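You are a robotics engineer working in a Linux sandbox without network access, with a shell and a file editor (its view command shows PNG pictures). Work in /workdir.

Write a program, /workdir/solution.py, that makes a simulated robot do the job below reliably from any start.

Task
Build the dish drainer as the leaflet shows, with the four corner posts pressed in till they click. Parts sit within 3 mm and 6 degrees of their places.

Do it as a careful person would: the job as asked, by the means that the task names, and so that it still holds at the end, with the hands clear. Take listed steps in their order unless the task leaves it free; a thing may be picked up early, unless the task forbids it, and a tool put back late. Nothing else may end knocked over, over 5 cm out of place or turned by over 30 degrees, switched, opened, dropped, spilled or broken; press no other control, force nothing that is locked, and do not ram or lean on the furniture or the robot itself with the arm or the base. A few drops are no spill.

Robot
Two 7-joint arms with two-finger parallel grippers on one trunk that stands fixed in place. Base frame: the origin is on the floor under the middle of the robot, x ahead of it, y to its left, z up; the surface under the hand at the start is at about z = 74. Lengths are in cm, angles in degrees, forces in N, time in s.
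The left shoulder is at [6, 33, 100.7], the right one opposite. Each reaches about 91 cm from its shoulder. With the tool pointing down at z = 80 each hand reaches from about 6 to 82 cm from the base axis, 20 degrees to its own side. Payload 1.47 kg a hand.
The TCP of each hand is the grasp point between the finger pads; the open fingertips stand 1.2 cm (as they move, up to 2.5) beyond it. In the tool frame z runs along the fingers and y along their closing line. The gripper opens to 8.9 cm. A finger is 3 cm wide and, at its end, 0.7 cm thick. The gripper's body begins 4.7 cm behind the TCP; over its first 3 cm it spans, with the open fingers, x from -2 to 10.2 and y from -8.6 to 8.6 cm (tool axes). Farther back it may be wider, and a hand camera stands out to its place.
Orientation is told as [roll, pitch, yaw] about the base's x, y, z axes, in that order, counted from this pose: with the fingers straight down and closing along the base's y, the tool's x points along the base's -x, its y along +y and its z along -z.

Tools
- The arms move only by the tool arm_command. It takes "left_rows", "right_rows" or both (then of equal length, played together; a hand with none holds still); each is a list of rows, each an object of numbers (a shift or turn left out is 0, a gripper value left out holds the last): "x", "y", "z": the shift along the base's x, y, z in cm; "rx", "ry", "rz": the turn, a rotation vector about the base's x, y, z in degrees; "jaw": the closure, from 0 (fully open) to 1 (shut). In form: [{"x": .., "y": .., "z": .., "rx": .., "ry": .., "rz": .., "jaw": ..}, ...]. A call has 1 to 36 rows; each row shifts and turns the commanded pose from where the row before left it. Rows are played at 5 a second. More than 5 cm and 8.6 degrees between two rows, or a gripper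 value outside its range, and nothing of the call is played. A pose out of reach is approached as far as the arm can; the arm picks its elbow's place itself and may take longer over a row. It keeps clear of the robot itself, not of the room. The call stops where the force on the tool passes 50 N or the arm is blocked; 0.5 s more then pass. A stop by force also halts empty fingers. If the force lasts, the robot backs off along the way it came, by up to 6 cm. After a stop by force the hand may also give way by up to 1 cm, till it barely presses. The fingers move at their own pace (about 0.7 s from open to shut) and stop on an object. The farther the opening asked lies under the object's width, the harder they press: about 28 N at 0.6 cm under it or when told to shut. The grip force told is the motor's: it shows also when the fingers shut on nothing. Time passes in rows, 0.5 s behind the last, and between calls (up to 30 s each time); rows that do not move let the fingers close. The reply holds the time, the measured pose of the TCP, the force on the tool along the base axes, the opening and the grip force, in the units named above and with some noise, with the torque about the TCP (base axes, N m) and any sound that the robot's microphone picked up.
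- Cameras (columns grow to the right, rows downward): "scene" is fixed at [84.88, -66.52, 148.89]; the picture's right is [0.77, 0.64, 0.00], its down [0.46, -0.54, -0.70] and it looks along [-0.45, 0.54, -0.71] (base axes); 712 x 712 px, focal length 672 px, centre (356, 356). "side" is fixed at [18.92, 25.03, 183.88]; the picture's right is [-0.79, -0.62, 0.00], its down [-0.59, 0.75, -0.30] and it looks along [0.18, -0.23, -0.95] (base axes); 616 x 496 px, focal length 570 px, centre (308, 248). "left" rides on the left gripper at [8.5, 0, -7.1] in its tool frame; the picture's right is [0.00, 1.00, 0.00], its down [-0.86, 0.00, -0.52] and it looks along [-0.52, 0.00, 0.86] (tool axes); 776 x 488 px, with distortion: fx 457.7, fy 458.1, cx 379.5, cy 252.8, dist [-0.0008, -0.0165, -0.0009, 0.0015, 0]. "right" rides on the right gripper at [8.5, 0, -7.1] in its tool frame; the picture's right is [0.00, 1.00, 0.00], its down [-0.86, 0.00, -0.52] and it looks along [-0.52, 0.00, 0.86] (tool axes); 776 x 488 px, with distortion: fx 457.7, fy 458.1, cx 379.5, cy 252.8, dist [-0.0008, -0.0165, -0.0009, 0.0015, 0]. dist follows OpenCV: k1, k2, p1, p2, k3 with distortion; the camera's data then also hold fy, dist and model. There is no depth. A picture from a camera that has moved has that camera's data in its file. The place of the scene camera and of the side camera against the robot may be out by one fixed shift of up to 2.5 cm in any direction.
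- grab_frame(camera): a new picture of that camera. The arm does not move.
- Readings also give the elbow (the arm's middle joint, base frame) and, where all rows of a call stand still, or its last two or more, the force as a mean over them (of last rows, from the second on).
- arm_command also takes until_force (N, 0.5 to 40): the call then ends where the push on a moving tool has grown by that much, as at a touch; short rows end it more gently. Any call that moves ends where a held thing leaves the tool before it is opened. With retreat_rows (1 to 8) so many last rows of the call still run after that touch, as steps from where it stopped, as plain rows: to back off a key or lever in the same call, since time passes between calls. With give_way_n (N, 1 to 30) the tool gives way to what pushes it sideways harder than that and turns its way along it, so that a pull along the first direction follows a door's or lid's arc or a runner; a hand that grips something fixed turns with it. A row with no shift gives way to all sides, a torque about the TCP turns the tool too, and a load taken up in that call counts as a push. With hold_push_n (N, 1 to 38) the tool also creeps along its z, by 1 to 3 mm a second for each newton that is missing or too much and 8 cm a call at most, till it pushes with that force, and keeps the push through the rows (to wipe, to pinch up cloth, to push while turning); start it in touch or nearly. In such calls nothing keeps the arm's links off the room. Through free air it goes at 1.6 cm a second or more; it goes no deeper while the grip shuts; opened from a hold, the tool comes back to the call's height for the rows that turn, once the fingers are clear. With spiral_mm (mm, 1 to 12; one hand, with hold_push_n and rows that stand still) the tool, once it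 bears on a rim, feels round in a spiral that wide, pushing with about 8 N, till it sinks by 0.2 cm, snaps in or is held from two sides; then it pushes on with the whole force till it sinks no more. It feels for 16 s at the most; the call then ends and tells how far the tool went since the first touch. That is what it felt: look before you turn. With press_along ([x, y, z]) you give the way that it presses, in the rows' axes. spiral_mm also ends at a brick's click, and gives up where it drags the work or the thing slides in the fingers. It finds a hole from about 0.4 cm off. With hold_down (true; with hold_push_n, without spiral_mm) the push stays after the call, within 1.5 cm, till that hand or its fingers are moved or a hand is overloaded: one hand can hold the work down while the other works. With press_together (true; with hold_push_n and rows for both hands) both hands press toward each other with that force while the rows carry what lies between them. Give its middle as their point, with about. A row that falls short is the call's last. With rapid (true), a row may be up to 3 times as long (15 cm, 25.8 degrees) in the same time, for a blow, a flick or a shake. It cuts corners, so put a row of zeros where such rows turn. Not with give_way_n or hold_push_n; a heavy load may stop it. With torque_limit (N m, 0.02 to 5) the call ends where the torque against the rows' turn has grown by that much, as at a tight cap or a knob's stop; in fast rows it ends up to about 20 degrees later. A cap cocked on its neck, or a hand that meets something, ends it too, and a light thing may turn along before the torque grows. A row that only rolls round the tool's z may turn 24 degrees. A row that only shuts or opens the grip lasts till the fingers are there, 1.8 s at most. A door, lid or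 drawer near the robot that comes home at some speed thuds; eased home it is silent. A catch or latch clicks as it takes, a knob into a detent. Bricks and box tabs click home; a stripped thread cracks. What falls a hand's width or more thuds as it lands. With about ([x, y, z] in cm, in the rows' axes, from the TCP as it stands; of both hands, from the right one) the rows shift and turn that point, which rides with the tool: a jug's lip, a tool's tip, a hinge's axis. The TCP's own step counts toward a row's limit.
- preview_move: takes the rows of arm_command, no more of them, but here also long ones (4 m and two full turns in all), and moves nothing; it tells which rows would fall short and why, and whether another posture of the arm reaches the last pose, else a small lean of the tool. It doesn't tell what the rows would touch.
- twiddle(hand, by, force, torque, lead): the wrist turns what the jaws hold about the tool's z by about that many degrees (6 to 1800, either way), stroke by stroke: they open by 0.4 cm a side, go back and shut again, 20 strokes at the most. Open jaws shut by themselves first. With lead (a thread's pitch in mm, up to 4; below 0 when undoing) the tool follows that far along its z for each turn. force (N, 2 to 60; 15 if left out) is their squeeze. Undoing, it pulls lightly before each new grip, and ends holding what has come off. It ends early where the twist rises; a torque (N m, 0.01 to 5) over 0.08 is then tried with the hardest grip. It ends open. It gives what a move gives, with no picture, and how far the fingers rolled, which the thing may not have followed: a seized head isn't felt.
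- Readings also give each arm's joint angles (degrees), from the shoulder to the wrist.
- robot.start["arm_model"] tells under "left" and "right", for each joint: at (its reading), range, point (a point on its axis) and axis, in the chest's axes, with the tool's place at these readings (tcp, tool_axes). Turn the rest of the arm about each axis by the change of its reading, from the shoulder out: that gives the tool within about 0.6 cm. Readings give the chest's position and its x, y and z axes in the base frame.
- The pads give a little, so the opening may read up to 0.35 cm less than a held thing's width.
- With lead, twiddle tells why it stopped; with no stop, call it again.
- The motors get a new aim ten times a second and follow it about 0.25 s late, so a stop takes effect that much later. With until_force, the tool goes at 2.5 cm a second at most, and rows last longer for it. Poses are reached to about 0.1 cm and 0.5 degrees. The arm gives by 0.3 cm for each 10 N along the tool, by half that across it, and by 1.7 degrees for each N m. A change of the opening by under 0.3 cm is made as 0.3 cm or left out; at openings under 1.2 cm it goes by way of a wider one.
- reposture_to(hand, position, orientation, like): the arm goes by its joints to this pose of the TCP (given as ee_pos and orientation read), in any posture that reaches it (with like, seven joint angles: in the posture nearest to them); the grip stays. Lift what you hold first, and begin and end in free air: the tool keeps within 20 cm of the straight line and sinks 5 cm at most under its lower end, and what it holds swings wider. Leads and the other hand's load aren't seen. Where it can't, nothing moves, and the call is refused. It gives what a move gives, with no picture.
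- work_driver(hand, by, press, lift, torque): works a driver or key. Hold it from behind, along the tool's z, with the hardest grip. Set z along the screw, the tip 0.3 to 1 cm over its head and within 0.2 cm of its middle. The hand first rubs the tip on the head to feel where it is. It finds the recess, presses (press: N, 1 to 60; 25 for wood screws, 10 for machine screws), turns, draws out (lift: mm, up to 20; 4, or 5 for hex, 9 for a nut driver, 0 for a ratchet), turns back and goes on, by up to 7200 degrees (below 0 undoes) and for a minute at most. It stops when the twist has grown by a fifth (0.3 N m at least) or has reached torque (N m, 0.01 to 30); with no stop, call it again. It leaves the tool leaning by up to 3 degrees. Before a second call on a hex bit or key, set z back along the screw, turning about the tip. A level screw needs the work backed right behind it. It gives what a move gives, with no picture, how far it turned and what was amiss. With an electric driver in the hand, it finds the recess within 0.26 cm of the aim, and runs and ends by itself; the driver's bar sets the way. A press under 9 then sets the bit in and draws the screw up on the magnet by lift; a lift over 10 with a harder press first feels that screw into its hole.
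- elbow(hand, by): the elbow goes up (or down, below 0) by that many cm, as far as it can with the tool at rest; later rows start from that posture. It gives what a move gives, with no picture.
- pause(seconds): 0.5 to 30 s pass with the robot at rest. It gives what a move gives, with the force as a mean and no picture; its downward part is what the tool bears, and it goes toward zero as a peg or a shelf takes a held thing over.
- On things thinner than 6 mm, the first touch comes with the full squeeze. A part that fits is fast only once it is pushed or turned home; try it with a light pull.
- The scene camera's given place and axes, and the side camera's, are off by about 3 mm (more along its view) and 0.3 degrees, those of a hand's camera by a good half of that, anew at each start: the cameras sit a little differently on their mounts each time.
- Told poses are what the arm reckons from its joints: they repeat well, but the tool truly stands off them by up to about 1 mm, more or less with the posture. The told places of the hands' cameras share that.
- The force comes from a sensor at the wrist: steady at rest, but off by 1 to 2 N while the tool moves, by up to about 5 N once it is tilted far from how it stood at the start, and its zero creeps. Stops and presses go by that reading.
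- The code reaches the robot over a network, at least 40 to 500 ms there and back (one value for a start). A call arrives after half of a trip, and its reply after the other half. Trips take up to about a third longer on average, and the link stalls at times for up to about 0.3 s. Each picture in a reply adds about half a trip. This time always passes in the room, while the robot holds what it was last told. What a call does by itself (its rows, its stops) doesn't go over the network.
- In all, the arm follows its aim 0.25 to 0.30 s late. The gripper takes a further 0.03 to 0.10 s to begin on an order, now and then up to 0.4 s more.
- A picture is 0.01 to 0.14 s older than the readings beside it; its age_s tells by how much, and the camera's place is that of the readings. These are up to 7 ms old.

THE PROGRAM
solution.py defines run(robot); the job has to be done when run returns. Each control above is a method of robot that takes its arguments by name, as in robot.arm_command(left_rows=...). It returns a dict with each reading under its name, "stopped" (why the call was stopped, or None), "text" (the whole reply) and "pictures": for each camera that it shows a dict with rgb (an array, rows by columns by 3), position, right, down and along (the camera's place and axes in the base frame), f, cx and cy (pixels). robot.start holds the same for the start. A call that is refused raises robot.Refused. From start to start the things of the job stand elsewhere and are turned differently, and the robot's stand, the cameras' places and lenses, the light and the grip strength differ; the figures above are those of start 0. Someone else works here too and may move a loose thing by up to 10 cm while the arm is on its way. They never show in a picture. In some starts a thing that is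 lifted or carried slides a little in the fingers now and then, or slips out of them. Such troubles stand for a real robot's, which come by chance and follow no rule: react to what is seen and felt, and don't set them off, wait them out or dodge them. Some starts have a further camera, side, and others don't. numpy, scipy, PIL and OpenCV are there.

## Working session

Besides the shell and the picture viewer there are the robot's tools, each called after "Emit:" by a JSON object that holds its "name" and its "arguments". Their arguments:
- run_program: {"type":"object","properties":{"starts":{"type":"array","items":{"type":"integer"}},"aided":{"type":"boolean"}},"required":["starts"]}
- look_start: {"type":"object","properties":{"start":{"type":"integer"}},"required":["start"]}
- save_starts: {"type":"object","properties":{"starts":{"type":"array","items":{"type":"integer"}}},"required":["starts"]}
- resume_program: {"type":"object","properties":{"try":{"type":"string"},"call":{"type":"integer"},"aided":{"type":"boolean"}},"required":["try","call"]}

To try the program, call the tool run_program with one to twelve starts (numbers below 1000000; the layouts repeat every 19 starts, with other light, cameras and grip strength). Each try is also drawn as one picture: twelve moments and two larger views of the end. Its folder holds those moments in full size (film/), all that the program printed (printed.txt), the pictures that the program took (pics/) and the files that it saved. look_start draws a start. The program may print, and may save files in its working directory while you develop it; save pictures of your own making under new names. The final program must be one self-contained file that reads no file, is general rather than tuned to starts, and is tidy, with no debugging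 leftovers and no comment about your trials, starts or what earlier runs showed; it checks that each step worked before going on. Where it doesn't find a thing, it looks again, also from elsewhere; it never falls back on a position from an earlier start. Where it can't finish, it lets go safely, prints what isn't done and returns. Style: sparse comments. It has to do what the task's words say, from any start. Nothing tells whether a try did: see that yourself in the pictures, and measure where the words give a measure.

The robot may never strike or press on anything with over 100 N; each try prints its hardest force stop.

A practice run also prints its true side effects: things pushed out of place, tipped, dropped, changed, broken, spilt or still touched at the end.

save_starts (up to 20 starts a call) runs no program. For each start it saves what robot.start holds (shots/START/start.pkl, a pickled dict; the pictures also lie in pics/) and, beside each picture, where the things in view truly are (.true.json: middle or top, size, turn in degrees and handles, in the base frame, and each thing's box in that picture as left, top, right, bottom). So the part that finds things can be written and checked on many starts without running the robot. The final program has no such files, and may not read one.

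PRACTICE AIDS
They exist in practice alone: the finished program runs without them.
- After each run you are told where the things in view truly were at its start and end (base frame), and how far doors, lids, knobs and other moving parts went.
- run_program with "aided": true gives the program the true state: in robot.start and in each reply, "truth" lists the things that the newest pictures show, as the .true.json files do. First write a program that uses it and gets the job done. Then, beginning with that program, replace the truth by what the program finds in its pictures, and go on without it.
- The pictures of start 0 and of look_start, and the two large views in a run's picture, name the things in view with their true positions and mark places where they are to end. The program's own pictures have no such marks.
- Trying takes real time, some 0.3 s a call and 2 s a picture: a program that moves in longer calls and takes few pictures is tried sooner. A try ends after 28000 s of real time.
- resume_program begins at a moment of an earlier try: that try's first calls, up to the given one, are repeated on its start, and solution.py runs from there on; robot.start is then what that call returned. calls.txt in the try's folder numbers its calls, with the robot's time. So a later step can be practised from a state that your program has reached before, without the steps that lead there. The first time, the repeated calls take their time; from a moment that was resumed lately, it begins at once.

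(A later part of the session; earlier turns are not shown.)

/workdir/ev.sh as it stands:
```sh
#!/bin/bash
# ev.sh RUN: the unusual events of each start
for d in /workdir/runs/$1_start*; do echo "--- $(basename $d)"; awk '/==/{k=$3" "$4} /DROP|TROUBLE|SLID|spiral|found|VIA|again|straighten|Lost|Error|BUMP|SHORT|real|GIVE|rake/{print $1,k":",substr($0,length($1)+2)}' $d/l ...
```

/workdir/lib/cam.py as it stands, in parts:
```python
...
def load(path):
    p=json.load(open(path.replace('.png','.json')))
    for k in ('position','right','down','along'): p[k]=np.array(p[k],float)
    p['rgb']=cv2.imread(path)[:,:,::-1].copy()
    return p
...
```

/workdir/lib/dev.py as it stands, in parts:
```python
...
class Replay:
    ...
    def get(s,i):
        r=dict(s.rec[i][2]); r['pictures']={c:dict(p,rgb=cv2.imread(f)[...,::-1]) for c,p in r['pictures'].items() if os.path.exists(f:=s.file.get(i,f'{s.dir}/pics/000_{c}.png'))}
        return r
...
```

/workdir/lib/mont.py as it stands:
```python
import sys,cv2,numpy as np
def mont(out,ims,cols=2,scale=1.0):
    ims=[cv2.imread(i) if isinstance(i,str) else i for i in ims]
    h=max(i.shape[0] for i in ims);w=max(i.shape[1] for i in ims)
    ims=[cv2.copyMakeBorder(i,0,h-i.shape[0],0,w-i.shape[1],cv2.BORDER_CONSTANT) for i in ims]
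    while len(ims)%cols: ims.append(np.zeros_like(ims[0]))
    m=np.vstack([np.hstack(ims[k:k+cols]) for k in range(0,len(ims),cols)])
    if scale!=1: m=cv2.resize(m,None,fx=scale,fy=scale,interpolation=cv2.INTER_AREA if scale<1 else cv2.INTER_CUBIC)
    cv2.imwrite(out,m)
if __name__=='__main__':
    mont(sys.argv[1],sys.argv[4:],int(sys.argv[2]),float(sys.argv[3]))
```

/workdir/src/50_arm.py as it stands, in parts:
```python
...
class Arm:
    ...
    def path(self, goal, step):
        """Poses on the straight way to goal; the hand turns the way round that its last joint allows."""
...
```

```bash
cd /workdir; cat t12.py; ls runs/019_start38* | head -40; ./ev.sh 019 "straighten\|real" | cut -c1-130 | head -230
```

```text
# draw the believed parts into the pictures of a call range: t12.py RUN STATE FROM TO KIND
import sys; sys.path.insert(0,'lib')
from dev import *
run,st,a,b,kind=sys.argv[1],*map(int,sys.argv[2:5]),sys.argv[5]
r=Replay(run); off=r.rec[0][3]
j=load_job(open(f'{r.dir}/state_{st}.pkl','rb').read(),r)
ims=[]
for i in range(st+1-off,b+1-off):
    n,k,rep,c=r.rec[i]
    if n!='grab_frame':
        for x in j.arms: x.read(rep)
    elif c>=a:
        arm=[x for x in j.arms if x.side==k['camera']][0]
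        v=arm.view(r.get(i)['pictures'][arm.side]); ims.append(draw(v,[p for p in j.bodies if p.kind==kind],j.bodies))
mont('v/a.png',ims,2,float(sys.argv[6]) if len(sys.argv)>6 else .8)
calls.txt
film
film.png
log.txt
pics
printed.txt
rec.pkl
solution.py
state_32.pkl
state_59.pkl
--- 019_start38
75 runner left: DROP runner .90 (46.32 5.64 81.42)
77 runner left: TROUBLE dropped <48.66 6.92 83.09|174.0 2.8 23.4> 0
85 runner left: found runner (46.28 5.66 75.00) .19 <46.69 5.75 78.53|-5.6 -.6 29.3>
92 runner left: found runner (44.32 12.97 75.00) .38 <19.41 17.34 78.98|113.4 -2.0 89.1>
124 runner left: found runner (20.15 17.34 78.66) .40 <31.02 24.22 77.11|89.6 -.1 88.9>
138 runner left: found runner (44.32 -17.03 75.00) .18 <17.45 -18.87 73.21|-19.3 0 89.4>
146 runner left: found runner (44.32 39.97 75.00) .65 <15.33 20.84 75.63|123.1 5.5 93.6>
159 runner left: SHORT stopped stopped in row 3 (left hand): the arm was blocked (forearm on something outside); the comm <23.32 2
164 runner left: SHORT stopped stopped in row 3 (left hand): the arm was blocked (forearm on something outside); the comm <23.36 2
165 runner left: found runner (16.00 20.84 75.20) .40 <16.22 20.56 74.04|117.9 .7 90.3>
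177 runner left: found runner (44.32 -44.03 75.00) .66 <14.62 -24.87 74.60|120.9 .9 90.6>
183 runner left: SHORT <20.47 -31.09 90.19|-179.8 -4.5 -67.8> <16.70 -27.20 88.05|180.0 -5.0 -58.9>
195 runner left: SHORT <18.36 -28.52 89.37|-176.1 -4.3 -23.4> <15.52 -24.70 88.31|180.0 -15.0 41.1>
214 runner left: SHORT <18.24 -28.35 89.34|-176.3 -4.3 -18.5> <13.20 -23.16 88.05|180.0 -5.0 141.1>
215 runner left: found runner (15.31 -24.87 74.19) .38 <14.57 -24.23 74.32|112.3 -.2 90.0>
221 runner left: SHORT <18.24 -28.35 89.34|-176.3 -4.3 -18.5> <46.39 -57.03 103.00|180.0 0 0>
--- 019_start39
79 runner left: SLID (45.97 .52) wide (119.32 .78) <-.10 0 .24|0 -.3 -.1>
113 hoop left: DROP hoop 0 (54.81 24.90 81.52)
116 hoop left: SHORT stopped stopped in row 11 (left hand): the held thing left the tool; the commanded pose is now the <49.49 8.2
116 hoop left: TROUBLE stopped in row 11 (left hand): the held thing left the tool <49.49 8.29 88.61|-179.8 0 2.7> 0
125 hoop left: found hoop (49.45 8.30 75.00) .29 <65.99 -6.16 75.30|89.2 90.0 0>
132 hoop left: found hoop (44.71 16.25 75.00) .18 <26.09 -13.05 74.30|-109.6 90.0 0>
140 hoop left: found hoop (44.71 -13.75 75.00) .26 <24.20 8.33 73.28|66.7 78.1 -18.9>
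148 hoop left: found hoop (44.71 43.25 75.00) .21 <41.74 41.98 75.30|-170.7 90.0 0>
156 hoop left: found hoop (44.71 -40.75 75.00) .32 <40.34 -68.98 75.63|152.4 86.2 -117.6>
163 hoop left: found hoop (40.34 -64.68 75.37) .28 <46.80 -69.06 74.30|-88.2 90.0 0>
--- 019_start40
89 runner left: SLID (37.41 .69) wide (54.13 .81) <-.03 -.03 .15|-.5 .7 .4>
136 hoop left: DROP hoop 0 (56.57 15.12 81.63)
138 hoop left: TROUBLE dropped <56.57 15.12 85.90|179.9 -.2 .1> 0
147 hoop left: found hoop (56.64 15.11 75.00) .38 <56.42 15.43 75.93|4.2 -4.5 90.2>
154 hoop left: found hoop (56.73 15.10 80.21) .75 <56.58 15.11 75.23|-1.0 .1 90.2>
374 post right: DROP post .90 (56.60 -21.35 84.73)
376 post right: TROUBLE dropped <56.59 -21.35 87.15|-179.8 -.2 -53.9> 0
384 post right: found post (56.60 -21.35 75.00) .49 <71.64 -11.76 75.42|82.5 90.0 0>
391 post right: found post (72.16 -15.71 75.42) .55 <72.56 -11.71 74.92|72.3 88.3 -7.5>
400 post right: found post (43.69 -23.14 75.00) .49 <15.80 -34.78 74.70|90.2 90.0 0>
409 post right: SHORT <20.21 -33.05 90.57|-179.9 -4.8 76.3> <16.72 -36.22 88.53|180.0 -5.0 69.5>
417 post right: SHORT <20.13 -33.12 90.56|-179.9 -4.8 75.3> <16.01 -38.88 88.79|180.0 -15.0 -30.5>
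429 post right: SHORT <17.49 -36.39 89.80|-179.2 .8 -12.9> <14.04 -40.82 88.53|-180.0 -5.0 -130.5>
430 post right: found post (15.78 -38.76 74.70) .42 <8.37 -27.04 73.61|30.0 87.6 -30.8>
444 post right: found post (43.69 6.86 75.00) .49 <66.53 13.48 74.73|4.5 73.6 17.9>
451 post right: found post (70.24 14.35 75.85) .47 <62.69 18.13 75.70|-90.3 90.0 0>
460 post right: found post (43.69 -50.14 75.00) .55 <37.17 -79.29 74.70|-84.6 90.0 0>
467 post right: found post (37.55 -75.33 74.70) .47 <36.18 -71.13 74.70|92.3 90.0 0>
491 post right: found post (43.69 33.86 75.00) .44 <43.96 8.86 77.03|-178.1 85.2 178.6>
504 post right: found post (47.91 8.63 76.70) .41 <49.26 6.69 76.18|-75.0 88.6 -75.3>
512 post right: found post (73.26 -15.62 75.00) .59 <72.71 -11.42 75.42|79.6 90.0 0>
520 post right: found post (73.42 -15.33 75.42) .54 <72.89 -11.47 76.00|176.8 85.1 95.5>
528 post right: found post (43.69 -23.14 75.00) .49 <15.73 -33.74 74.70|90.5 90.0 0>
536 post right: SHORT <19.04 -38.57 90.59|-179.9 -5.1 -119.2> <14.12 -39.91 88.53|-180.0 -5.0 -125.9>
573 post right: SHORT <19.03 -38.61 90.61|179.5 -5.3 -114.3> <15.94 -37.82 88.79|180.0 -15.0 -25.9>
594 post right: SHORT <19.03 -38.61 90.61|179.6 -4.8 -113.8> <16.43 -35.10 88.53|180.0 -5.0 74.1>
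595 post right: found post (15.70 -37.71 74.70) .43 <16.90 -26.04 74.70|90.1 90.0 0>
612 post right: found post (43.69 6.86 75.00) .41 <73.94 15.96 77.20|-177.8 77.7 21.3>
622 post right: found post (70.27 14.70 76.36) .47 <62.67 18.95 75.70|-90.1 90.0 0>
630 post right: found post (43.69 -50.14 75.00) .54 <37.21 -79.62 74.70|-85.6 90.0 0>
637 post right: found post (37.52 -75.66 74.70) .45 <35.88 -79.19 74.70|-87.0 90.0 0>
662 post right: found post (43.69 33.86 75.00) .49 <45.37 7.92 75.70|-.1 90.0 0>
671 post right: found post (49.35 7.93 75.70) .38 <57.41 6.59 76.11|-161.8 89.3 18.0>
--- 019_start42
70 runner left: DROP runner .90 (65.74 6.47 80.86)
72 runner left: TROUBLE dropped <65.67 6.58 82.66|-180.0 -.1 92.1> 0
80 runner left: found runner (65.69 6.51 75.00) .55 <63.05 -13.78 75.45|75.0 -2.8 1.3>
88 runner left: found runner (63.06 -14.55 75.66) .38 <62.81 -14.23 75.38|63.8 -2.8 1.1>
97 runner left: found runner (57.71 15.21 75.00) .39 <65.16 -10.63 77.31|99.7 1.6 -1.9>
105 runner left: found runner (65.13 -11.42 77.17) .37 <60.57 -20.79 77.00|93.4 0 -.2>
113 runner left: found runner (57.71 -14.79 75.00) .41 <61.96 -36.31 76.37|9.6 -.4 .2>
120 runner left: found runner (61.95 -36.44 77.16) .35 <61.92 -37.44 75.03|4.8 .1 -.2>
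129 runner left: found runner (57.71 42.21 75.00) .34 <63.67 16.45 75.00|16.6 -.2 -.6>
136 runner left: found runner (63.67 16.23 75.77) .24 <51.61 8.25 74.69|75.2 .6 89.6>
145 runner left: found runner (57.71 -41.79 75.00) .47 <61.63 -13.48 76.24|101.4 .6 -.5>
152 runner left: found runner (61.62 -14.27 76.09) .29 <62.16 -13.14 76.99|101.6 1.5 -1.1>
--- 019_start43
58 : found runner (32.74 21.50 75.00) .71 <25.62 14.92 74.00|0 0 93.8>
86 : found runner (25.62 14.92 74.80) .78 <25.62 14.94 74.00|0 0 93.7>
206 hoop left: DROP hoop .90 (45.41 6.35 89.97)
208 hoop left: TROUBLE dropped <45.37 6.36 94.10|-179.9 0 -.1> 0
216 hoop left: found hoop (45.41 6.37 75.00) .75 <38.75 4.96 75.65|-44.0 76.4 -121.3>
252 hoop left: == hoop left .85 <-2.33 -4.00 1.97|180.0 -90.0 0> <44.74 3.79 89.06|0 -45.0 90.0> VIA
265 hoop right: == hoop right .37 <0 -.29 8.57|-180.0 -12.0 90.0> <8.00 -10.25 1.20|0 0 90.0> VIA
273 hoop right: SLID (-2.31 .34) wide (69.29 .65) <-.05 -.03 .04|-4.7 -1.3 .4>
274 hoop right: == hoop right .37 <0 -.29 8.57|-180.0 -12.0 90.0> <8.00 -10.25 1.20|0 0 90.0> VIA
330 holder right: DROP holder .30 (49.36 -24.38 90.15)
332 holder right: TROUBLE dropped <49.33 -24.38 93.20|180.0 -.3 3.2> 0
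340 holder right: found holder (49.35 -24.38 75.00) .30 <45.25 -6.84 76.28|.9 -8.4 -4.5>
347 holder right: found holder (44.63 -6.85 80.43) .40 <50.04 -7.21 77.63|72.9 -12.4 -89.1>
354 holder right: found holder (39.74 -13.50 75.00) .14 <47.56 -39.17 75.00|0 0 -177.8>
377 holder right: found holder (39.74 -40.50 75.00) .63 <54.68 -63.07 76.37|0 78.3 1.7>
384 holder right: found holder (58.80 -62.94 77.22) .40 <52.16 -63.36 75.63|-109.9 75.9 -107.7>
393 holder right: found holder (39.74 16.50 75.00) .41 <44.68 -5.70 76.84|69.2 -3.2 -89.3>
401 holder right: found holder (40.75 -5.66 78.33) .39 <44.43 -6.37 76.36|66.5 -4.2 -86.6>
421 holder right: found holder (39.74 43.50 75.00) .26 <39.82 18.16 75.19|7.2 -3.0 172.3>
--- 019_start44
42 runner left: SLID (-5.96 .29) wide (54.74 .78) <-.02 .03 .63|.4 0 0>
51 runner left: SLID (94.33 .67) wide (115.95 .76) <-.06 .01 .08|1.0 -.6 0>
59 runner left: == runner left 4.46 <5.28 2.62 .80|90.0 0 0> <48.00 -1.72 85.04|-135.0 0 0> VIA
68 runner left: TROUBLE the runner is no longer where it was <63.83 44.11 84.31|147.9 .1 89.0> 2.45
78 runner left: found runner (65.17 38.94 75.00) .66 <65.14 38.78 74.00|0 0 88.9>
85 runner left: found runner (65.14 38.78 74.80) .73 <65.15 38.80 74.00|0 0 89.0>
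94 runner left: SLID (38.46 .67) wide (58.79 .86) <.06 .01 -.17|.1 .6 .1>
99 runner left: SLID (69.27 .61) wide (107.52 .75) <-.11 0 .12|0 -1.0 -.1>
115 hoop left: DROP hoop 0 (53.10 17.04 82.47)
117 hoop left: TROUBLE dropped <53.05 17.01 86.64|-179.6 -.2 -4.3> 0
126 hoop left: found hoop (53.10 17.04 75.00) .40 <53.08 17.16 76.46|2.0 -1.5 84.8>
133 hoop left: found hoop (53.21 17.03 80.76) .42 <53.03 17.11 75.96|2.1 -2.8 86.8>
140 hoop left: found hoop (43.38 12.70 75.00) .29 <73.25 15.02 75.30|-163.4 90.0 0>
148 hoop left: found hoop (43.38 39.70 75.00) .15 <59.69 63.02 75.70|-172.5 85.5 -167.8>
156 hoop left: found hoop (43.38 -17.30 75.00) .30 <24.30 3.09 74.30|-90.1 90.0 0>
163 hoop left: found hoop (43.38 -44.30 75.00) .38 <68.26 -67.26 74.30|-180.0 90.0 0>
172 hoop left: found hoop (63.95 -67.26 74.30) .27 <56.51 -74.05 75.97|138.4 81.3 -132.7>
284 hoop right: SLID (22.42 .51) wide (40.17 .66) <-.46 -.03 1.36|-.1 2.0 -.1>
287 hoop right: SLID (33.92 .62) wide (43.04 .66) <-.13 -.01 -.13|-.2 2.1 -.1>
317 holder right: SLID (22.77 .45) wide (61.55 .60) <0 -.03 .27|1.0 0 -.2>
344 divider right: SLID (48.52 .59) wide (62.91 .64) <.24 -.04 .56|.5 -.6 .5>
366 post right: DROP post 0 (37.95 -24.37 81.43)
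373 post right: SLID (1.40 .36) wide (47.11 .65) <.03 -.02 2.26|-.1 .4 0>
471 rail right: DROP rail .30 (51.02 -33.96 83.45)
473 rail right: TROUBLE dropped <50.97 -33.97 85.40|180.0 .1 .1> 0
481 rail right: found rail (51.00 -33.97 75.00) .76 <51.02 -33.94 76.33|.8 6.3 .3>
--- 019_start45
40 runner left: SLID (46.05 .72) wide (58.79 .84) <.09 .03 -.17|.1 .5 .1>
45 runner left: SLID (99.49 .70) wide (132.05 .82) <-.06 0 .08|.6 -.6 0>
63 runner left: SLID (46.47 .73) wide (63.67 .86) <.06 .03 .07|.1 .7 .1>
231 divider right: DROP divider .60 (53.30 -11.19 90.85)
233 divider right: TROUBLE dropped <53.08 -11.07 95.00|176.9 0 88.2> 0
241 divider right: found divider (53.30 -11.17 75.00) .68 <49.47 -9.59 75.93|96.9 17.0 -114.9>
248 divider right: found divider (45.10 -7.37 75.37) .66 <40.72 -5.15 74.80|82.0 -17.3 65.6>
255 divider right: found divider (51.62 -7.39 75.00) .71 <40.73 -5.14 74.72|82.4 -14.6 65.2>
262 divider right: found divider (45.09 -7.34 75.00) .70 <40.73 -5.18 74.73|81.9 -16.6 65.7>
269 divider right: found divider (45.09 -7.37 75.40) .67 <40.71 -5.17 74.75|81.9 -17.1 65.7>
--- 019_start46
63 runner left: DROP runner .30 (61.98 29.19 82.27)
65 runner left: TROUBLE dropped <61.97 29.18 84.07|179.8 -.2 92.3> 0
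73 runner left: found runner (61.98 29.22 75.00) .88 <62.12 29.29 75.00|0 0 92.5>
194 hoop left: DROP hoop .30 (68.51 34.86 84.42)
196 hoop left: TROUBLE dropped <68.53 34.87 88.48|-179.9 .2 2.1> 0
205 hoop left: found hoop (68.51 34.88 75.00) .67 <64.95 32.76 75.30|73.5 90.0 0>
205 hoop left: == hoop left .33 <-2.33 -4.00 4.05|180.0 -90.0 0> <48.00 5.39 83.17|0 -45.0 90.0> VIA
223 hoop right: SLID (10.16 .39) wide (69.61 .66) <.53 .01 .09|-.6 -.2 -.3>
234 hoop right: SLID (26.92 .55) wide (65.98 .77) <-.38 .04 -.29|-.2 8.1 .1>
319 post left: DROP post .90 (56.99 13.57 83.78)
321 post left: TROUBLE dropped <57.03 13.48 85.80|-179.9 -.1 -115.5> 0
329 post left: found post (57.07 13.55 75.00) .27 <57.07 13.62 79.13|3.8 2.3 3.2>
336 post left: found post (60.49 19.69 75.00) 0 None
344 post left: found post (60.49 -10.31 75.00) .24 <45.03 17.49 74.70|90.9 90.0 0>
353 post left: found post (60.49 46.69 75.00) .45 <67.55 19.50 76.28|-1.3 86.8 1.2>
360 post left: found post (71.51 19.68 76.51) .31 <67.75 18.38 74.63|-9.9 85.5 -9.6>
369 post left: found post (60.49 -37.31 75.00) .51 <75.78 -55.86 76.39|146.8 88.9 58.9>
376 post left: found post (75.92 -59.84 76.33) .46 <75.87 -56.00 76.12|91.6 88.0 3.3>
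--- 019_start48
37 runner left: TROUBLE the grip missed <44.09 45.85 77.66|180.0 .1 70.4> 0
49 runner left: found runner (44.13 45.92 75.00) .80 <49.12 40.15 75.00|0 0 71.8>
135 hoop left: DROP hoop .90 (60.68 19.85 89.99)
137 hoop left: TROUBLE dropped <60.67 19.85 94.16|-179.9 .1 2.2> 0
146 hoop left: found hoop (60.68 19.86 75.00) .78 <76.47 16.68 76.34|-141.7 73.4 -18.8>
228 hoop left: == hoop left .74 <-2.33 -4.00 4.05|0 90.0 0> <48.00 8.60 83.17|0 -45.0 90.0> VIA
235 hoop left: == hoop left 1.38 <-2.64 -4.00 4.69|180.0 74.0 180.0> <48.00 8.60 83.17|0 -45.0 90.0> VIA
255 hoop right: SLID (3.25 .36) wide (62.75 .62) <-.80 .01 -.74|3.3 -.2 2.3>
275 hoop right: SLID (22.02 .49) wide (56.69 .73) <-.56 -.01 .63|.6 8.3 .1>
320 divider right: DROP divider 0 (51.93 -21.16 82.03)
332 divider right: SLID (41.17 .54) wide (83.01 .71) <.10 0 1.94|-.3 .3 .1>
355 post left: SLID (33.97 .67) wide (46.89 .79) <.21 -.03 -.19|-.1 -.5 0>
396 post left: spiral .18
414 post left: SLID (38.29 .70) wide (52.15 .82) <.22 -.02 -.19|-.2 -.7 0>
477 post right: DROP post .90 (66.96 -2.34 84.78)
479 post right: TROUBLE dropped <66.76 -2.21 87.20|179.9 -12.0 -35.5> 0
487 post right: found post (66.97 -2.36 75.00) .22 <65.88 -1.94 80.74|4.9 4.8 -6.9>
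494 post right: found post (54.42 -3.90 75.00) .49 <49.25 -6.19 75.70|5.1 90.0 0>
501 post right: found post (53.21 -6.54 75.70) .38 <56.98 -6.96 75.70|-174.6 90.0 0>
509 post right: found post (54.42 26.10 75.00) .37 <51.76 26.66 76.52|178.3 84.1 174.8>
517 post right: found post (55.70 26.42 76.11) .32 <51.28 26.90 76.73|-179.1 79.9 172.0>
525 post right: found post (54.42 -30.90 75.00) .52 <46.56 -50.99 75.48|30.6 86.7 -60.9>
532 post right: found post (46.45 -54.96 75.68) .47 <45.86 -59.40 74.70|-85.9 90.0 0>
541 post right: found post (54.42 53.10 75.00) .50 <68.68 73.32 76.08|10.6 88.7 10.4>
544 post right: SHORT <68.26 60.44 90.52|-179.8 -4.9 130.6> <69.38 60.56 89.95|180.0 -5.0 131.2>
551 post right: SHORT <71.33 62.10 90.07|-176.0 -6.8 -19.0> <69.84 61.05 89.95|180.0 -5.0 -68.8>
552 post right: found post (72.65 73.31 76.18) .33 <67.92 73.43 74.70|-179.9 90.0 0>
--- 019_start50
36 : found runner (54.48 29.22 75.00) .69 <46.37 30.06 74.00|0 0 94.5>
43 : found runner (46.37 30.06 74.80) .73 <46.40 30.04 74.00|0 0 94.6>
54 runner left: SLID (52.81 .76) wide (65.83 .87) <.03 0 -.12|.1 .6 0>
57 runner left: DROP runner .60 (61.25 27.34 84.63)
59 runner left: TROUBLE dropped <61.23 27.32 86.40|179.9 .1 67.8> 0
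67 runner left: found runner (61.25 27.36 75.00) .20 <61.88 26.95 82.88|-15.6 2.8 65.9>
74 runner left: found runner (61.48 24.22 75.00) 0 None
81 runner left: found runner (61.48 51.22 75.00) .63 <61.41 27.45 75.96|-1.5 6.1 65.0>
88 runner left: found runner (61.42 27.53 76.76) .77 <61.43 27.46 76.11|-.5 6.6 64.8>
252 holder right: DROP holder 0 (68.83 -43.99 81.17)
255 holder right: SHORT stopped stopped in row 15 (right hand): the held thing left the tool; the commanded pose is now th <66.39 
255 holder right: TROUBLE stopped in row 15 (right hand): the held thing left the tool <66.39 -8.41 93.58|-179.6 -10.0 -21.5> 0
264 holder right: found holder (66.41 -8.39 75.00) .34 <48.93 -16.11 77.46|165.9 87.8 -13.9>
272 holder right: found holder (44.73 -16.13 77.31) .26 <48.93 -15.96 76.83|-133.2 86.5 46.7>
280 holder right: found holder (61.48 -5.78 75.00) .47 <61.39 -27.62 77.52|-35.7 87.4 -34.5>
288 holder right: found holder (65.59 -27.54 77.68) .52 <61.37 -27.58 78.37|-172.7 82.5 -172.2>
295 holder right: found holder (61.48 -32.78 75.00) .58 <61.47 -27.43 77.48|-1.2 90.0 0>
302 holder right: found holder (65.67 -27.35 77.48) .59 <65.58 -23.36 78.16|-89.4 80.4 -178.7>
302 holder right: == holder right 14.71 <-1.36 0 2.60|180.0 -90.0 0> <48.00 1.64 84.95|0 45.0 90.0> VIA
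323 holder left: SLID (68.72 .50) wide (91.22 .55) <-.01 .05 .07|1.0 0 .2>
333 holder left: SLID (50.79 .59) wide (69.96 .68) <.02 -.02 -.10|-.1 .5 .5>
336 holder left: SLID (60.22 .65) wide (77.84 .73) <-.08 0 .07|-.5 -.8 -.6>
356 divider right: SHORT <47.16 55.26 102.68|179.5 -.9 .2> <46.88 56.22 103.00|180.0 0 0>
357 divider right: DROP divider .90 (64.79 -2.48 91.03)
359 divider right: TROUBLE dropped <64.57 -2.77 95.38|177.0 -11.8 90.9> 0
367 divider right: found divider (64.79 -2.50 75.00) .19 <65.77 -3.60 85.24|-10.5 3.4 84.4>
374 divider right: found divider (61.48 -5.78 75.00) .67 <62.55 -13.24 77.23|96.4 -3.1 179.0>
381 divider right: found divider (62.60 -8.34 76.68) .60 <62.56 -13.25 77.31|95.9 -6.3 178.6>
385 divider right: SHORT <47.56 53.29 102.41|-179.8 -1.1 -4.6> <58.56 15.82 101.33|-180.0 -5.0 -109.0>
388 divider right: SHORT <62.91 27.85 102.52|179.7 -13.3 -8.4> <65.62 23.55 102.47|180.0 -15.0 -9.0>
390 divider right: SHORT <62.65 28.26 102.62|178.4 -12.5 1.3> <61.35 33.12 101.33|180.0 -5.0 91.0>
391 divider right: found divider (61.48 24.22 75.00) .39 <41.40 52.09 74.15|90.0 0 1.5>
406 divider right: SHORT <41.97 45.25 87.90|-176.9 -4.9 -44.0> <42.07 44.50 87.92|180.0 -5.0 -78.2>
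407 divider right: found divider (41.53 47.17 74.15) .38 <41.26 51.28 71.40|89.7 -17.9 0>
410 divider right: SHORT <46.33 55.15 101.65|-179.8 -.8 -3.6> <46.88 56.22 103.00|180.0 0 0>
416 divider right: found divider (61.48 -32.78 75.00) .71 <62.65 -3.54 76.32|84.0 3.3 -.7>
416 divider right: == divider right .32 <0 2.34 5.85|90.0 90.0 0> <48.00 8.09 90.27|135.0 0 0> VIA
438 divider left: SLID (46.86 .51) wide (97.26 .69) <-.05 .14 .01|-.6 -1.2 -.1>
447 divider left: SHORT <57.91 3.54 95.34|166.6 -24.0 -48.8> <65.84 .42 96.48|-179.9 -12.3 -95.8>
447 divider left: TROUBLE a pose was out of reach <57.91 3.54 95.34|166.6 -24.0 -48.8> .28
449 divider left: SHORT <57.57 15.64 92.96|166.8 -24.2 -48.4> <57.38 35.81 89.04|166.6 -24.0 -48.8>
449 divider left: TROUBLE a pose was out of reach <57.57 15.64 92.96|166.8 -24.2 -48.4> .28
451 divider left: SHORT <57.25 17.51 92.60|166.9 -24.3 -48.0> <57.35 35.82 89.05|166.8 -24.2 -48.4>
451 divider left: TROUBLE a pose was out of reach <57.25 17.51 92.60|166.9 -24.3 -48.0> .28
453 divider left: SHORT <57.18 18.69 92.32|167.1 -24.3 -47.7> <57.33 35.82 89.05|166.9 -24.3 -48.0>
453 divider left: TROUBLE a pose was out of reach <57.18 18.69 92.32|167.1 -24.3 -47.7> .28
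455 divider left: SHORT <56.96 19.73 92.09|167.2 -24.3 -47.3> <57.31 35.81 89.06|167.1 -24.3 -47.7>
455 divider left: TROUBLE a pose was out of reach <56.96 19.73 92.09|167.2 -24.3 -47.3> .28
457 divider left: SHORT <56.84 20.62 91.93|167.2 -24.3 -47.3> <57.29 35.80 89.06|167.2 -24.3 -47.3>
```

```bash
cd /workdir; cat > t17.py <<'E'
import sys; sys.path.insert(0,'lib')
from dev import *
r=Replay(sys.argv[1]); side=sys.argv[4]
for n,k,rep,c in r.rec[int(sys.argv[2]):int(sys.argv[3])+1]:
    if n!='grab_frame' and (side+'_rows' in k or k.get('hand')==side): print(c,n[:5],len(k.get(side+'_rows',[])),rep[side+'_ee_pos'],rep[side+'_orientation'],rep[side+'_joint angles'],rep[side+'_elbow'],(rep['stopped'] or '')[:60])
print(r.start['arm_model'][side]['range'])
E
python t17.py 019_start50 352 360 left; python t17.py 019_start50 380 452 left; python - <<'E'
import sys; sys.path.insert(0,'/workdir/lib')
from dev import *
r=Replay('019_start50'); print(r.rec[447][2]['text'][:1500])
E
```

```text
356 arm_c 18 [47.16, 55.26, 102.68] [0.5, 0.9, -179.8] [-64.7, 49.5, 80.3, 70.3, 131.5, -94.7, -175.7] [20.4, 51.5, 119.08] 
[[-175.0, 175.0], [-116.0, 118.0], [-175.0, 175.0], [-3.0, 181.0], [-175.0, 175.0], [-95.0, 178.0], [-175.0, 175.0]]
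382 arm_c 1 [47.14, 55.22, 102.66] [0.1, 0.7, -179.8] [-64.7, 49.4, 80.2, 70.6, 131.3, -94.7, -175.5] [20.38, 51.4, 119.09] 
384 elbow 0 [47.12, 55.2, 102.67] [0.1, 0.7, -179.8] [-64.7, 49.4, 80.2, 70.7, 131.4, -94.7, -175.5] [20.38, 51.4, 119.09] 
385 arm_c 19 [47.56, 53.29, 102.41] [-0.2, 1.1, 175.4] [-65.0, 50.7, 84.6, 74.4, 129.0, -94.7, -175.1] [20.41, 51.61, 118.9] 
387 elbow 0 [47.56, 53.29, 102.43] [-0.2, 1.1, 175.5] [-65.0, 50.6, 84.6, 74.3, 129.0, -94.7, -175.1] [20.41, 51.61, 118.9] 
388 arm_c 12 [62.91, 27.85, 102.52] [0.3, 13.3, 171.6] [-7.9, 59.9, 72.7, 29.9, 117.0, -94.8, -166.9] [32.6, 31.59, 114.11] 
390 arm_c 19 [62.65, 28.26, 102.62] [1.6, 12.5, -178.7] [-7.2, 59.6, 70.4, 28.6, 118.2, -95.6, -158.4] [32.6, 31.4, 113.98] 
392 arm_c 1 [62.65, 28.28, 102.64] [1.6, 12.5, -178.7] [-7.2, 59.6, 70.4, 28.6, 118.2, -95.6, -158.4] [32.6, 31.4, 113.98] 
393 arm_c 22 [40.14, 49.45, 87.91] [0.3, 5.1, -58.3] [-59.4, 23.1, 47.6, 111.6, 153.7, -56.7, -56.8] [16.79, 43.7, 126.3] 
395 arm_c 12 [41.32, 47.94, 88.12] [3.9, 9.1, -124.3] [-77.9, 19.1, 68.2, 120.8, 150.1, -46.2, -117.0] [13.21, 43.11, 127.81] 
396 elbow 0 [41.31, 47.94, 88.12] [3.9, 9.1, -124.2] [-69.3, 14.8, 56.3, 119.9, 158.0, -44.3, -124.6] [13.71, 41.11, 128.29] 
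397 arm_c 3 [41.6, 47.54, 88.13] [2.2, 12.4, -145.0] [-76.8, 13.6, 63.8, 122.4, 157.9, -40.9, -144.8] [12.7, 40.8, 128.58] 
398 arm_c 3 [41.76, 47.25, 88.13] [0.1, 15.2, -158.2] [-88.5, 15.5, 77.8, 125.6, 151.7, -38.9, -150.9] [11.39, 41.81, 128.61] 
399 elbow 0 [41.79, 47.24, 88.14] [0.1, 15.3, -158.1] [-78.9, 10.1, 64.0, 124.5, 162.5, -36.9, -161.8] [12.1, 39.39, 129.11] 
400 arm_c 1 [41.78, 47.23, 88.13] [0.1, 15.2, -158.1] [-78.9, 10.2, 64.1, 124.5, 162.5, -37.0, -161.8] [12.1, 39.39, 129.11] 
402 arm_c 3 [41.8, 47.11, 88.08] [-1.4, 13.9, -164.9] [-81.8, 13.7, 69.4, 123.9, 157.0, -39.3, -162.9] [12.09, 40.89, 128.71] 
403 arm_c 3 [41.89, 46.41, 88.15] [-3.6, 10.2, 174.6] [-86.0, 25.8, 81.1, 122.9, 142.6, -47.4, -168.9] [12.09, 46.12, 126.71] 
404 elbow 0 [41.91, 46.44, 88.17] [-3.6, 10.3, 174.7] [-83.9, 22.3, 76.7, 122.1, 147.8, -45.6, -173.8] [12.43, 44.6, 127.4] 
405 elbow 0 [41.89, 46.45, 88.14] [-3.6, 10.3, 174.7] [-84.0, 22.3, 76.8, 122.2, 147.8, -45.5, -173.9] [12.41, 44.6, 127.3] 
406 arm_c 13 [41.97, 45.25, 87.9] [-3.1, 4.9, 136.0] [-78.3, 83.2, 106.2, 124.8, 101.5, -94.5, -175.6] [16.8, 60.31, 105.61] 
409 elbow 0 [41.97, 45.25, 87.91] [-3.1, 4.7, 136.1] [-78.2, 83.0, 106.1, 124.7, 101.5, -94.6, -175.5] [16.9, 60.28, 105.7] 
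410 arm_c 11 [46.33, 55.15, 101.65] [-0.2, 0.8, 176.4] [-68.8, 52.2, 86.6, 76.5, 127.3, -94.8, -175.1] [19.3, 52.89, 118.4] 
429 arm_c 1 [46.33, 55.14, 101.6] [-0.2, 0.8, 176.4] [-68.8, 52.3, 86.7, 76.7, 127.2, -94.7, -175.1] [19.3, 52.89, 118.4] 
430 elbow 0 [46.33, 55.14, 101.6] [-0.2, 0.8, 176.4] [-68.8, 52.3, 86.7, 76.7, 127.2, -94.7, -175.1] [19.3, 52.89, 118.4] 
431 arm_c 12 [44.69, 17.2, 100.07] [45.3, 8.0, -171.7] [-71.5, 55.5, 106.8, 116.9, 151.5, -46.7, -135.2] [18.11, 53.49, 118.49] 
432 elbow 0 [44.72, 17.25, 100.07] [45.4, 8.1, -171.5] [-75.1, 42.2, 97.5, 115.3, 174.9, -43.1, -157.9] [15.99, 50.22, 122.9] 
433 elbow 0 [44.71, 17.22, 100.08] [45.4, 8.1, -171.6] [-75.0, 42.3, 97.6, 115.3, 174.8, -43.2, -157.9] [16.01, 50.18, 122.81] 
434 arm_c 1 [44.65, 17.34, 100.07] [45.4, 8.1, -171.6] [-75.2, 42.4, 97.7, 115.4, 174.8, -43.3, -157.9] [15.89, 50.29, 122.81] 
436 arm_c 5 [46.58, 11.1, 93.76] [45.5, 8.0, -171.7] [-59.0, 50.8, 93.2, 117.2, 152.3, -33.8, -136.3] [22.1, 49.6, 119.41] 
439 arm_c 1 [46.83, 10.69, 93.12] [46.6, 8.6, -171.4] [-58.7, 51.6, 92.5, 118.0, 151.5, -31.6, -136.6] [22.3, 49.81, 119.11] 
440 arm_c 5 [47.72, 7.59, 90.19] [46.6, 8.6, -171.4] [-50.7, 51.3, 86.3, 116.9, 148.6, -26.6, -133.6] [24.7, 47.49, 118.7] 
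441 arm_c 1 [47.71, 7.62, 90.16] [46.6, 8.7, -171.5] [-50.7, 51.4, 86.3, 116.9, 148.5, -26.6, -133.6] [24.71, 47.6, 118.7] 
445 elbow 0 [47.7, 7.66, 90.17] [46.6, 8.8, -171.4] [-49.3, 45.3, 78.4, 115.2, 169.3, -24.7, -153.8] [24.01, 45.99, 120.62] 
446 elbow 0 [47.7, 7.65, 90.19] [46.5, 8.8, -171.4] [-49.3, 45.2, 78.5, 115.2, 169.3, -24.7, -153.8] [23.9, 45.99, 120.6] 
447 arm_c 23 [57.91, 3.54, 95.34] [13.4, 24.0, 131.2] [-2.0, 84.2, 119.1, 56.3, 89.7, -92.4, -175.6] [35.02, 29.41, 106.2] 
448 elbow 0 [57.92, 3.52, 95.4] [13.4, 24.1, 131.3] [-2.8, 82.7, 116.0, 56.4, 92.9, -90.7, -175.6] [34.99, 29.69, 106.71] 
449 arm_c 12 [57.57, 15.64, 92.96] [13.2, 24.2, 131.6] [-23.6, 92.2, 120.7, 79.0, 92.6, -94.5, -175.4] [34.7, 40.59, 102.32] 
450 elbow 0 [57.58, 15.65, 92.96] [13.2, 24.3, 131.6] [-23.6, 92.2, 120.7, 79.0, 92.6, -94.5, -175.4] [34.7, 40.59, 102.32] 
451 arm_c 9 [57.25, 17.51, 92.6] [13.1, 24.3, 132.0] [-26.9, 93.2, 120.7, 82.0, 93.1, -94.6, -175.3] [34.31, 42.3, 101.72] 
452 elbow 0 [57.26, 17.53, 92.58] [13.2, 24.2, 132.0] [-26.9, 93.2, 120.7, 82.0, 93.1, -94.6, -175.4] [34.31, 42.3, 101.72] 
[[-175.0, 175.0], [-116.0, 118.0], [-175.0, 175.0], [-3.0, 181.0], [-175.0, 175.0], [-95.0, 178.0], [-175.0, 175.0]]
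time: 933.4
left_ee_pos: [57.91, 3.54, 95.34]
left_orientation: [13.4, 24.0, 131.2]
left_contact_force: [0.4, 0.2, -0.1]
left_moment: [-0.02, 0.05, -0.02]
left_grip_width: 0.28
left_grip_force: 25.2
left_joint angles: [-2.0, 84.2, 119.1, 56.3, 89.7, -92.4, -175.6]
left_elbow: [35.02, 29.41, 106.2]
left hand out of reach, approached as far as the arm can: row 14 (row 14: joint 6, 7 at its end (1 is at the shoulder); short by 1.0 cm and 5.0 degrees)
right_ee_pos: [51.38, -45.76, 103.06]
right_orientation: [0.1, 0.0, -179.8]
right_contact_force: [-0.2, -0.1, 0.8]
right_moment: [0.01, -0.01, 0.01]
right_grip_width: 5.47
right_grip_force: 0.1
right_joint angles: [-14.7, -1.5, -0.9, 108.1, -0.2, 73.3, -15.8]
right_elbow: [10.3, -34.2, 130.1]
left joints allow a turn about the tool's z of: [0.0, -350.0]
chest position: [0.02, -0.0, 100.7]
chest axes: [[1.0, 0.0, 0.0], [0.0, 1.0, 0.0], [0.0, 0.0, 1.0]]
```

```bash
cd /workdir; python t17.py 019_start50 296 330 left; cat > t18.py <<'E'
import sys,glob,pickle,numpy as np
for d in sorted(glob.glob(f'/workdir/runs/{sys.argv[1]}_start*')):
    f=open(d+'/rec.pkl','rb'); rec=[]
    try:
        while 1: rec.append(pickle.load(f))
    except EOFError: pass
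    out=d.split('/')[-1]
    for side in ('left','right'):
        J=np.array([r[2][side+'_joint angles'] for r in rec if side+'_joint angles' in r[2]])
        out+=f' | {side[0]} '+' '.join('%d:%d'%(a,b) for a,b in zip(J.min(0),J.max(0)))
    print(out)
E
python t18.py 018; python t18.py 019; python - <<'E'
import pickle
for n in (0,1,2,3,4,5):
    s=pickle.load(open(f'/workdir/shots/{n}/start.pkl','rb')); print(s['left_joint angles'],s['right_joint angles'])
E
```

```text
314 arm_c 1 [46.87, 56.27, 102.99] [0.1, -0.1, -179.9] [2.5, -1.8, -31.7, 108.3, -1.0, 73.4, -28.8] [9.61, 35.61, 130.11] 
315 arm_c 6 [43.86, 39.88, 101.18] [17.2, 13.2, -171.9] [5.8, -28.1, -22.7, 138.7, 9.8, 57.2, -14.0] [-3.3, 35.99, 128.82] 
316 elbow 0 [43.86, 39.86, 101.18] [17.2, 13.2, -172.0] [-10.4, -25.9, -8.7, 138.3, 18.2, 59.0, -20.8] [-2.09, 32.31, 129.32] 
317 arm_c 3 [41.65, 27.56, 99.86] [33.0, 20.8, -163.3] [-0.3, -42.1, -3.1, 158.4, 38.8, 43.0, -16.9] [-9.8, 33.2, 125.9] 
318 arm_c 3 [39.37, 15.15, 98.43] [50.8, 24.1, -154.1] [27.3, -43.4, 4.1, 167.5, 84.3, 14.3, -30.8] [-8.69, 40.11, 125.6] 
319 arm_c 2 [39.35, 15.06, 98.5] [50.8, 24.1, -153.7] [27.3, -43.3, 4.7, 167.5, 84.6, 13.8, -30.3] [-8.69, 40.11, 125.6] 
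321 arm_c 5 [44.58, 9.85, 93.26] [50.8, 24.1, -153.8] [20.5, -16.0, 12.2, 150.4, 126.0, 15.7, -72.0] [2.7, 33.1, 130.31] 
324 arm_c 1 [44.84, 9.57, 92.84] [50.1, 23.2, -153.2] [20.4, -14.4, 12.7, 149.2, 127.0, 14.7, -71.8] [3.41, 32.7, 130.4] 
325 arm_c 5 [47.32, 7.12, 90.2] [50.1, 23.2, -153.2] [17.3, -3.7, 15.6, 141.9, 138.2, 15.6, -84.9] [8.6, 30.7, 130.31] 
326 arm_c 1 [47.34, 7.1, 90.34] [50.2, 23.2, -153.2] [17.3, -3.8, 15.5, 141.9, 137.9, 15.7, -84.5] [8.51, 30.7, 130.29] 
330 arm_c 12 [65.13, 0.27, 87.65] [0.0, 35.2, 174.2] [27.7, 52.9, 22.2, 59.5, 129.9, -47.7, -121.2] [28.4, 18.99, 114.49] 
[[-175.0, 175.0], [-116.0, 118.0], [-175.0, 175.0], [-3.0, 181.0], [-175.0, 175.0], [-95.0, 178.0], [-175.0, 175.0]]
018_start23 | l -13:47 -39:57 -53:48 62:160 -33:31 9:76 -152:134 | r -21:83 -28:55 -56:44 58:140 -25:43 0:82 -145:133
018_start24 | l 4:40 -27:40 -36:5 96:140 -17:24 21:73 -151:102 | r -3:81 -30:11 -47:-3 108:137 -22:24 39:82 -153:106
018_start25 | l -11:52 -34:44 -44:22 50:138 -23:31 36:105 -142:138 | r -15:71 -43:50 -57:26 68:158 -25:28 30:89 -168:115
018_start26 | l -13:79 -33:70 -63:31 44:144 -23:35 25:118 -168:124 | r -23:85 -38:54 -50:44 51:146 -29:25 15:89 -153:143
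018_start28 | l -53:35 -37:69 -18:35 42:136 -34:33 33:85 -100:142 | r -26:62 -29:61 -47:28 43:136 -21:28 7:81 -173:127
018_start29 | l -22:175 -72:51 -174:20 40:142 -72:62 30:115 -169:123 | r -24:83 -27:60 -61:61 43:141 -42:40 -1:87 -145:152
018_start30 | l -25:92 -51:40 -70:23 43:180 -65:27 -8:111 -160:127 | r -22:89 -32:49 -66:43 61:149 -26:47 30:98 -150:144
018_start32 | l -8:76 -30:45 -53:18 41:159 -23:38 24:120 -158:122 | r -24:66 -42:56 -51:49 53:146 -35:31 -5:90 -148:146
018_start34 | l -51:40 -37:54 -26:43 61:149 -36:28 28:81 -93:129 | r -22:47 -31:59 -51:34 43:155 -23:28 -9:85 -148:149
018_start41 | l -10:53 -30:54 -50:24 53:160 -20:77 22:108 -159:135 | r -19:89 -46:51 -56:22 61:149 -34:89 33:96 -164:135
018_start47 | l -10:49 -17:65 -47:12 41:129 -4:16 23:88 -140:91 | r 102:175 -57:45 -157:-82 64:135 -55:58 55:87 -172:115
018_start54 | l -16:54 -58:34 -48:29 61:181 -17:145 -1:97 -146:128 | r -12:73 -44:35 -68:12 87:168 -27:64 27:93 -162:99
019_start38 | l -22:65 -80:34 -47:10 100:181 -18:31 25:73 -158:103 | r -17:80 -103:14 -46:5 107:181 -21:23 40:97 -154:117
019_start39 | l -31:52 -23:31 -49:13 104:157 -23:19 25:73 -151:101 | r -20:82 -40:28 -57:5 85:147 -25:32 29:89 -148:122
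019_start40 | l -39:50 -34:50 -41:75 41:145 -47:45 21:107 -139:112 | r -85:61 -90:58 -46:49 41:178 -35:38 30:99 -170:105
019_start42 | l -27:69 -20:46 -50:42 65:160 -19:31 9:78 -154:114 | r -16:83 -28:44 -56:15 65:140 -15:43 36:79 -145:120
019_start43 | l -53:62 -49:40 -37:26 74:173 -24:67 21:95 -154:102 | r -66:80 -32:50 -46:73 61:144 -27:73 32:86 -154:106
019_start44 | l -22:56 -39:40 -48:24 50:138 -23:67 12:104 -141:137 | r -21:73 -43:54 -51:29 43:158 -26:45 30:89 -157:114
019_start45 | l -43:41 -36:67 -37:13 47:145 -3:33 27:85 -96:134 | r -6:68 -38:43 -40:24 70:147 -7:28 29:75 -149:141
019_start46 | l -24:42 -25:57 -51:41 62:138 -35:69 29:76 -154:122 | r -21:83 -25:59 -52:4 42:143 -19:82 30:85 -150:137
019_start48 | l -175:-84 -75:46 66:172 43:142 -41:82 23:105 -170:133 | r -29:41 -33:65 -34:47 25:140 -27:68 30:96 -102:153
019_start50 | l -88:38 -43:95 -41:120 28:167 -7:174 -95:85 -175:134 | r -58:39 -18:57 -50:86 42:145 -38:68 33:86 -161:148
019_start55 | l 13:73 -16:57 -58:9 42:152 -13:27 25:93 -151:96 | r -20:89 -44:39 -64:14 64:141 -34:46 41:106 -164:116
019_start66 | l -52:39 -37:70 -47:29 40:136 -19:14 32:86 -99:135 | r -31:79 -53:59 -56:34 43:174 -24:32 37:81 -152:104
[38.0, -14.3, -0.6, 113.1, -0.2, 81.2, -142.6] [81.1, -29.9, -46.2, 116.0, -21.2, 86.0, -139.5]
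[38.5, -18.9, -14.8, 119.7, -4.9, 78.7, -154.8] [14.8, -3.1, -2.2, 116.3, -0.2, 66.8, -167.5]
[20.8, 4.1, 15.6, 108.8, -1.3, 67.2, -143.2] [-63.5, -19.4, 48.3, 121.1, 15.0, 72.7, 158.6]
[43.2, -16.7, -6.2, 114.8, -1.8, 81.7, -142.5] [77.9, -37.2, -46.8, 127.6, -26.6, 80.9, -137.9]
[11.5, 2.8, 9.1, 111.8, -0.4, 65.5, -159.2] [79.8, -35.0, -44.6, 117.5, -23.7, 89.1, -138.8]
[-26.7, 27.4, 50.0, 88.3, -21.3, 74.4, -154.0] [77.6, -37.0, -43.1, 119.1, -24.3, 89.8, -139.2]
```

```bash
cd /workdir; python - <<'E'
import pickle,glob,numpy as np
rows={}
for d in glob.glob('/workdir/shots/*/start.pkl'):
    s=pickle.load(open(d,'rb')); rows[int(d.split('/')[-2])]=s
for d in glob.glob('/workdir/runs/*/rec.pkl'):
    n=int(d.split('/')[-2].split('start')[1].split('_')[0])
    s=pickle.load(open(d,'rb'))[2]
    if s['time']<1: rows.setdefault(n,s)
for n,s in sorted(rows.items()):
    l,r=np.array(s['left_joint angles']),np.array(s['right_joint angles'])
    if max(abs(l[[0,2]]).max(),abs(r[[0,2]]).max())>88: print(n,l,r,s['left_ee_pos'],s['right_ee_pos'])
print(len(rows))
E
grep -l SHORT runs/01[5-8]*/log.txt | while read f; do echo $f; grep SHORT $f | cut -c1-170| head -3; done
```

```text
6 [  42.2  -14.2   -4.1  116.7   -1.1   77.5 -141.6] [  90.8  -38.4  -64.3  121.6  -34.6   79.6 -140.6] [38.23, 8.3, 105.83] [46.51, -25.74, 100.48]
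12 [  92.5  -27.6  -69.3  121.5  -27.3   70.9 -144.8] [  83.2  -20.6  -50.7  120.3  -16.5   73.7 -140.9] [48.11, 23.33, 98.28] [43.61, -15.5, 102.16]
22 [ 2.940e+01 -3.100e+00 -2.600e+00  1.069e+02 -1.000e-01  7.610e+01
 -1.532e+02] [  90.6  -34.7  -62.8  123.8  -31.5   76.1 -139.1] [47.46, 12.21, 104.86] [45.53, -22.87, 99.64]
29 [ 108.3  -45.9  -83.3  105.9  -46.    83.7 -145.5] [  83.4  -18.2  -50.   116.4  -14.3   76.  -141.7] [55.43, 31.74, 98.44] [43.95, -14.42, 103.9]
30 [  92.9  -26.8  -67.8  117.5  -25.6   74.8 -145.4] [  82.   -26.3  -49.1  120.7  -20.    78.  -139.7] [48.31, 22.77, 100.85] [42.72, -17.76, 103.78]
31 [  95.8  -25.3  -71.4  119.1  -25.4   71.3 -145.1] [  83.4  -18.2  -51.2  120.6  -14.8   71.5 -141.7] [48.71, 22.03, 98.91] [43.91, -14.6, 101.22]
41 [  37.2   -9.6  -18.2  125.1   -3.3   64.1 -159.3] [  89.2  -46.5  -51.   115.8  -34.6   96.4 -135.6] [46.22, 19.95, 97.73] [42.11, -26.49, 108.75]
47 [  49.4  -15.   -10.6  113.5   -2.8   81.3 -140.4] [ 105.6  -47.1  -82.2  102.   -46.5   87.6 -150.3] [38.17, 8.8, 108.1] [55.95, -35.86, 100.29]
48 [ -87.4   46.3  114.   113.4  -41.4   89.7 -144.4] [ -8.6   9.3 -29.1 104.    4.9  67.8 140.7] [48.74, 32.28, 103.49] [47.96, -63.13, 98.47]
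55 [  40.3   -9.2  -12.4  120.    -2.1   69.  -151.2] [  89.1  -44.5  -53.9  117.3  -34.6   92.3 -136.8] [44.27, 13.45, 100.75] [43.27, -26.13, 106.79]
51
runs/016_start16/log.txt
160 SHORT <30.39 -16.25 96.64|-132.1 -8.9 -20.7> <27.07 -13.00 93.13|-126.1 -16.3 -34.8>
runs/018_start29/log.txt
293 SHORT <56.50 -5.96 88.53|179.9 0.1 -93.3> <56.82 -9.60 86.32|180.0 -0.0 -95.3>
```

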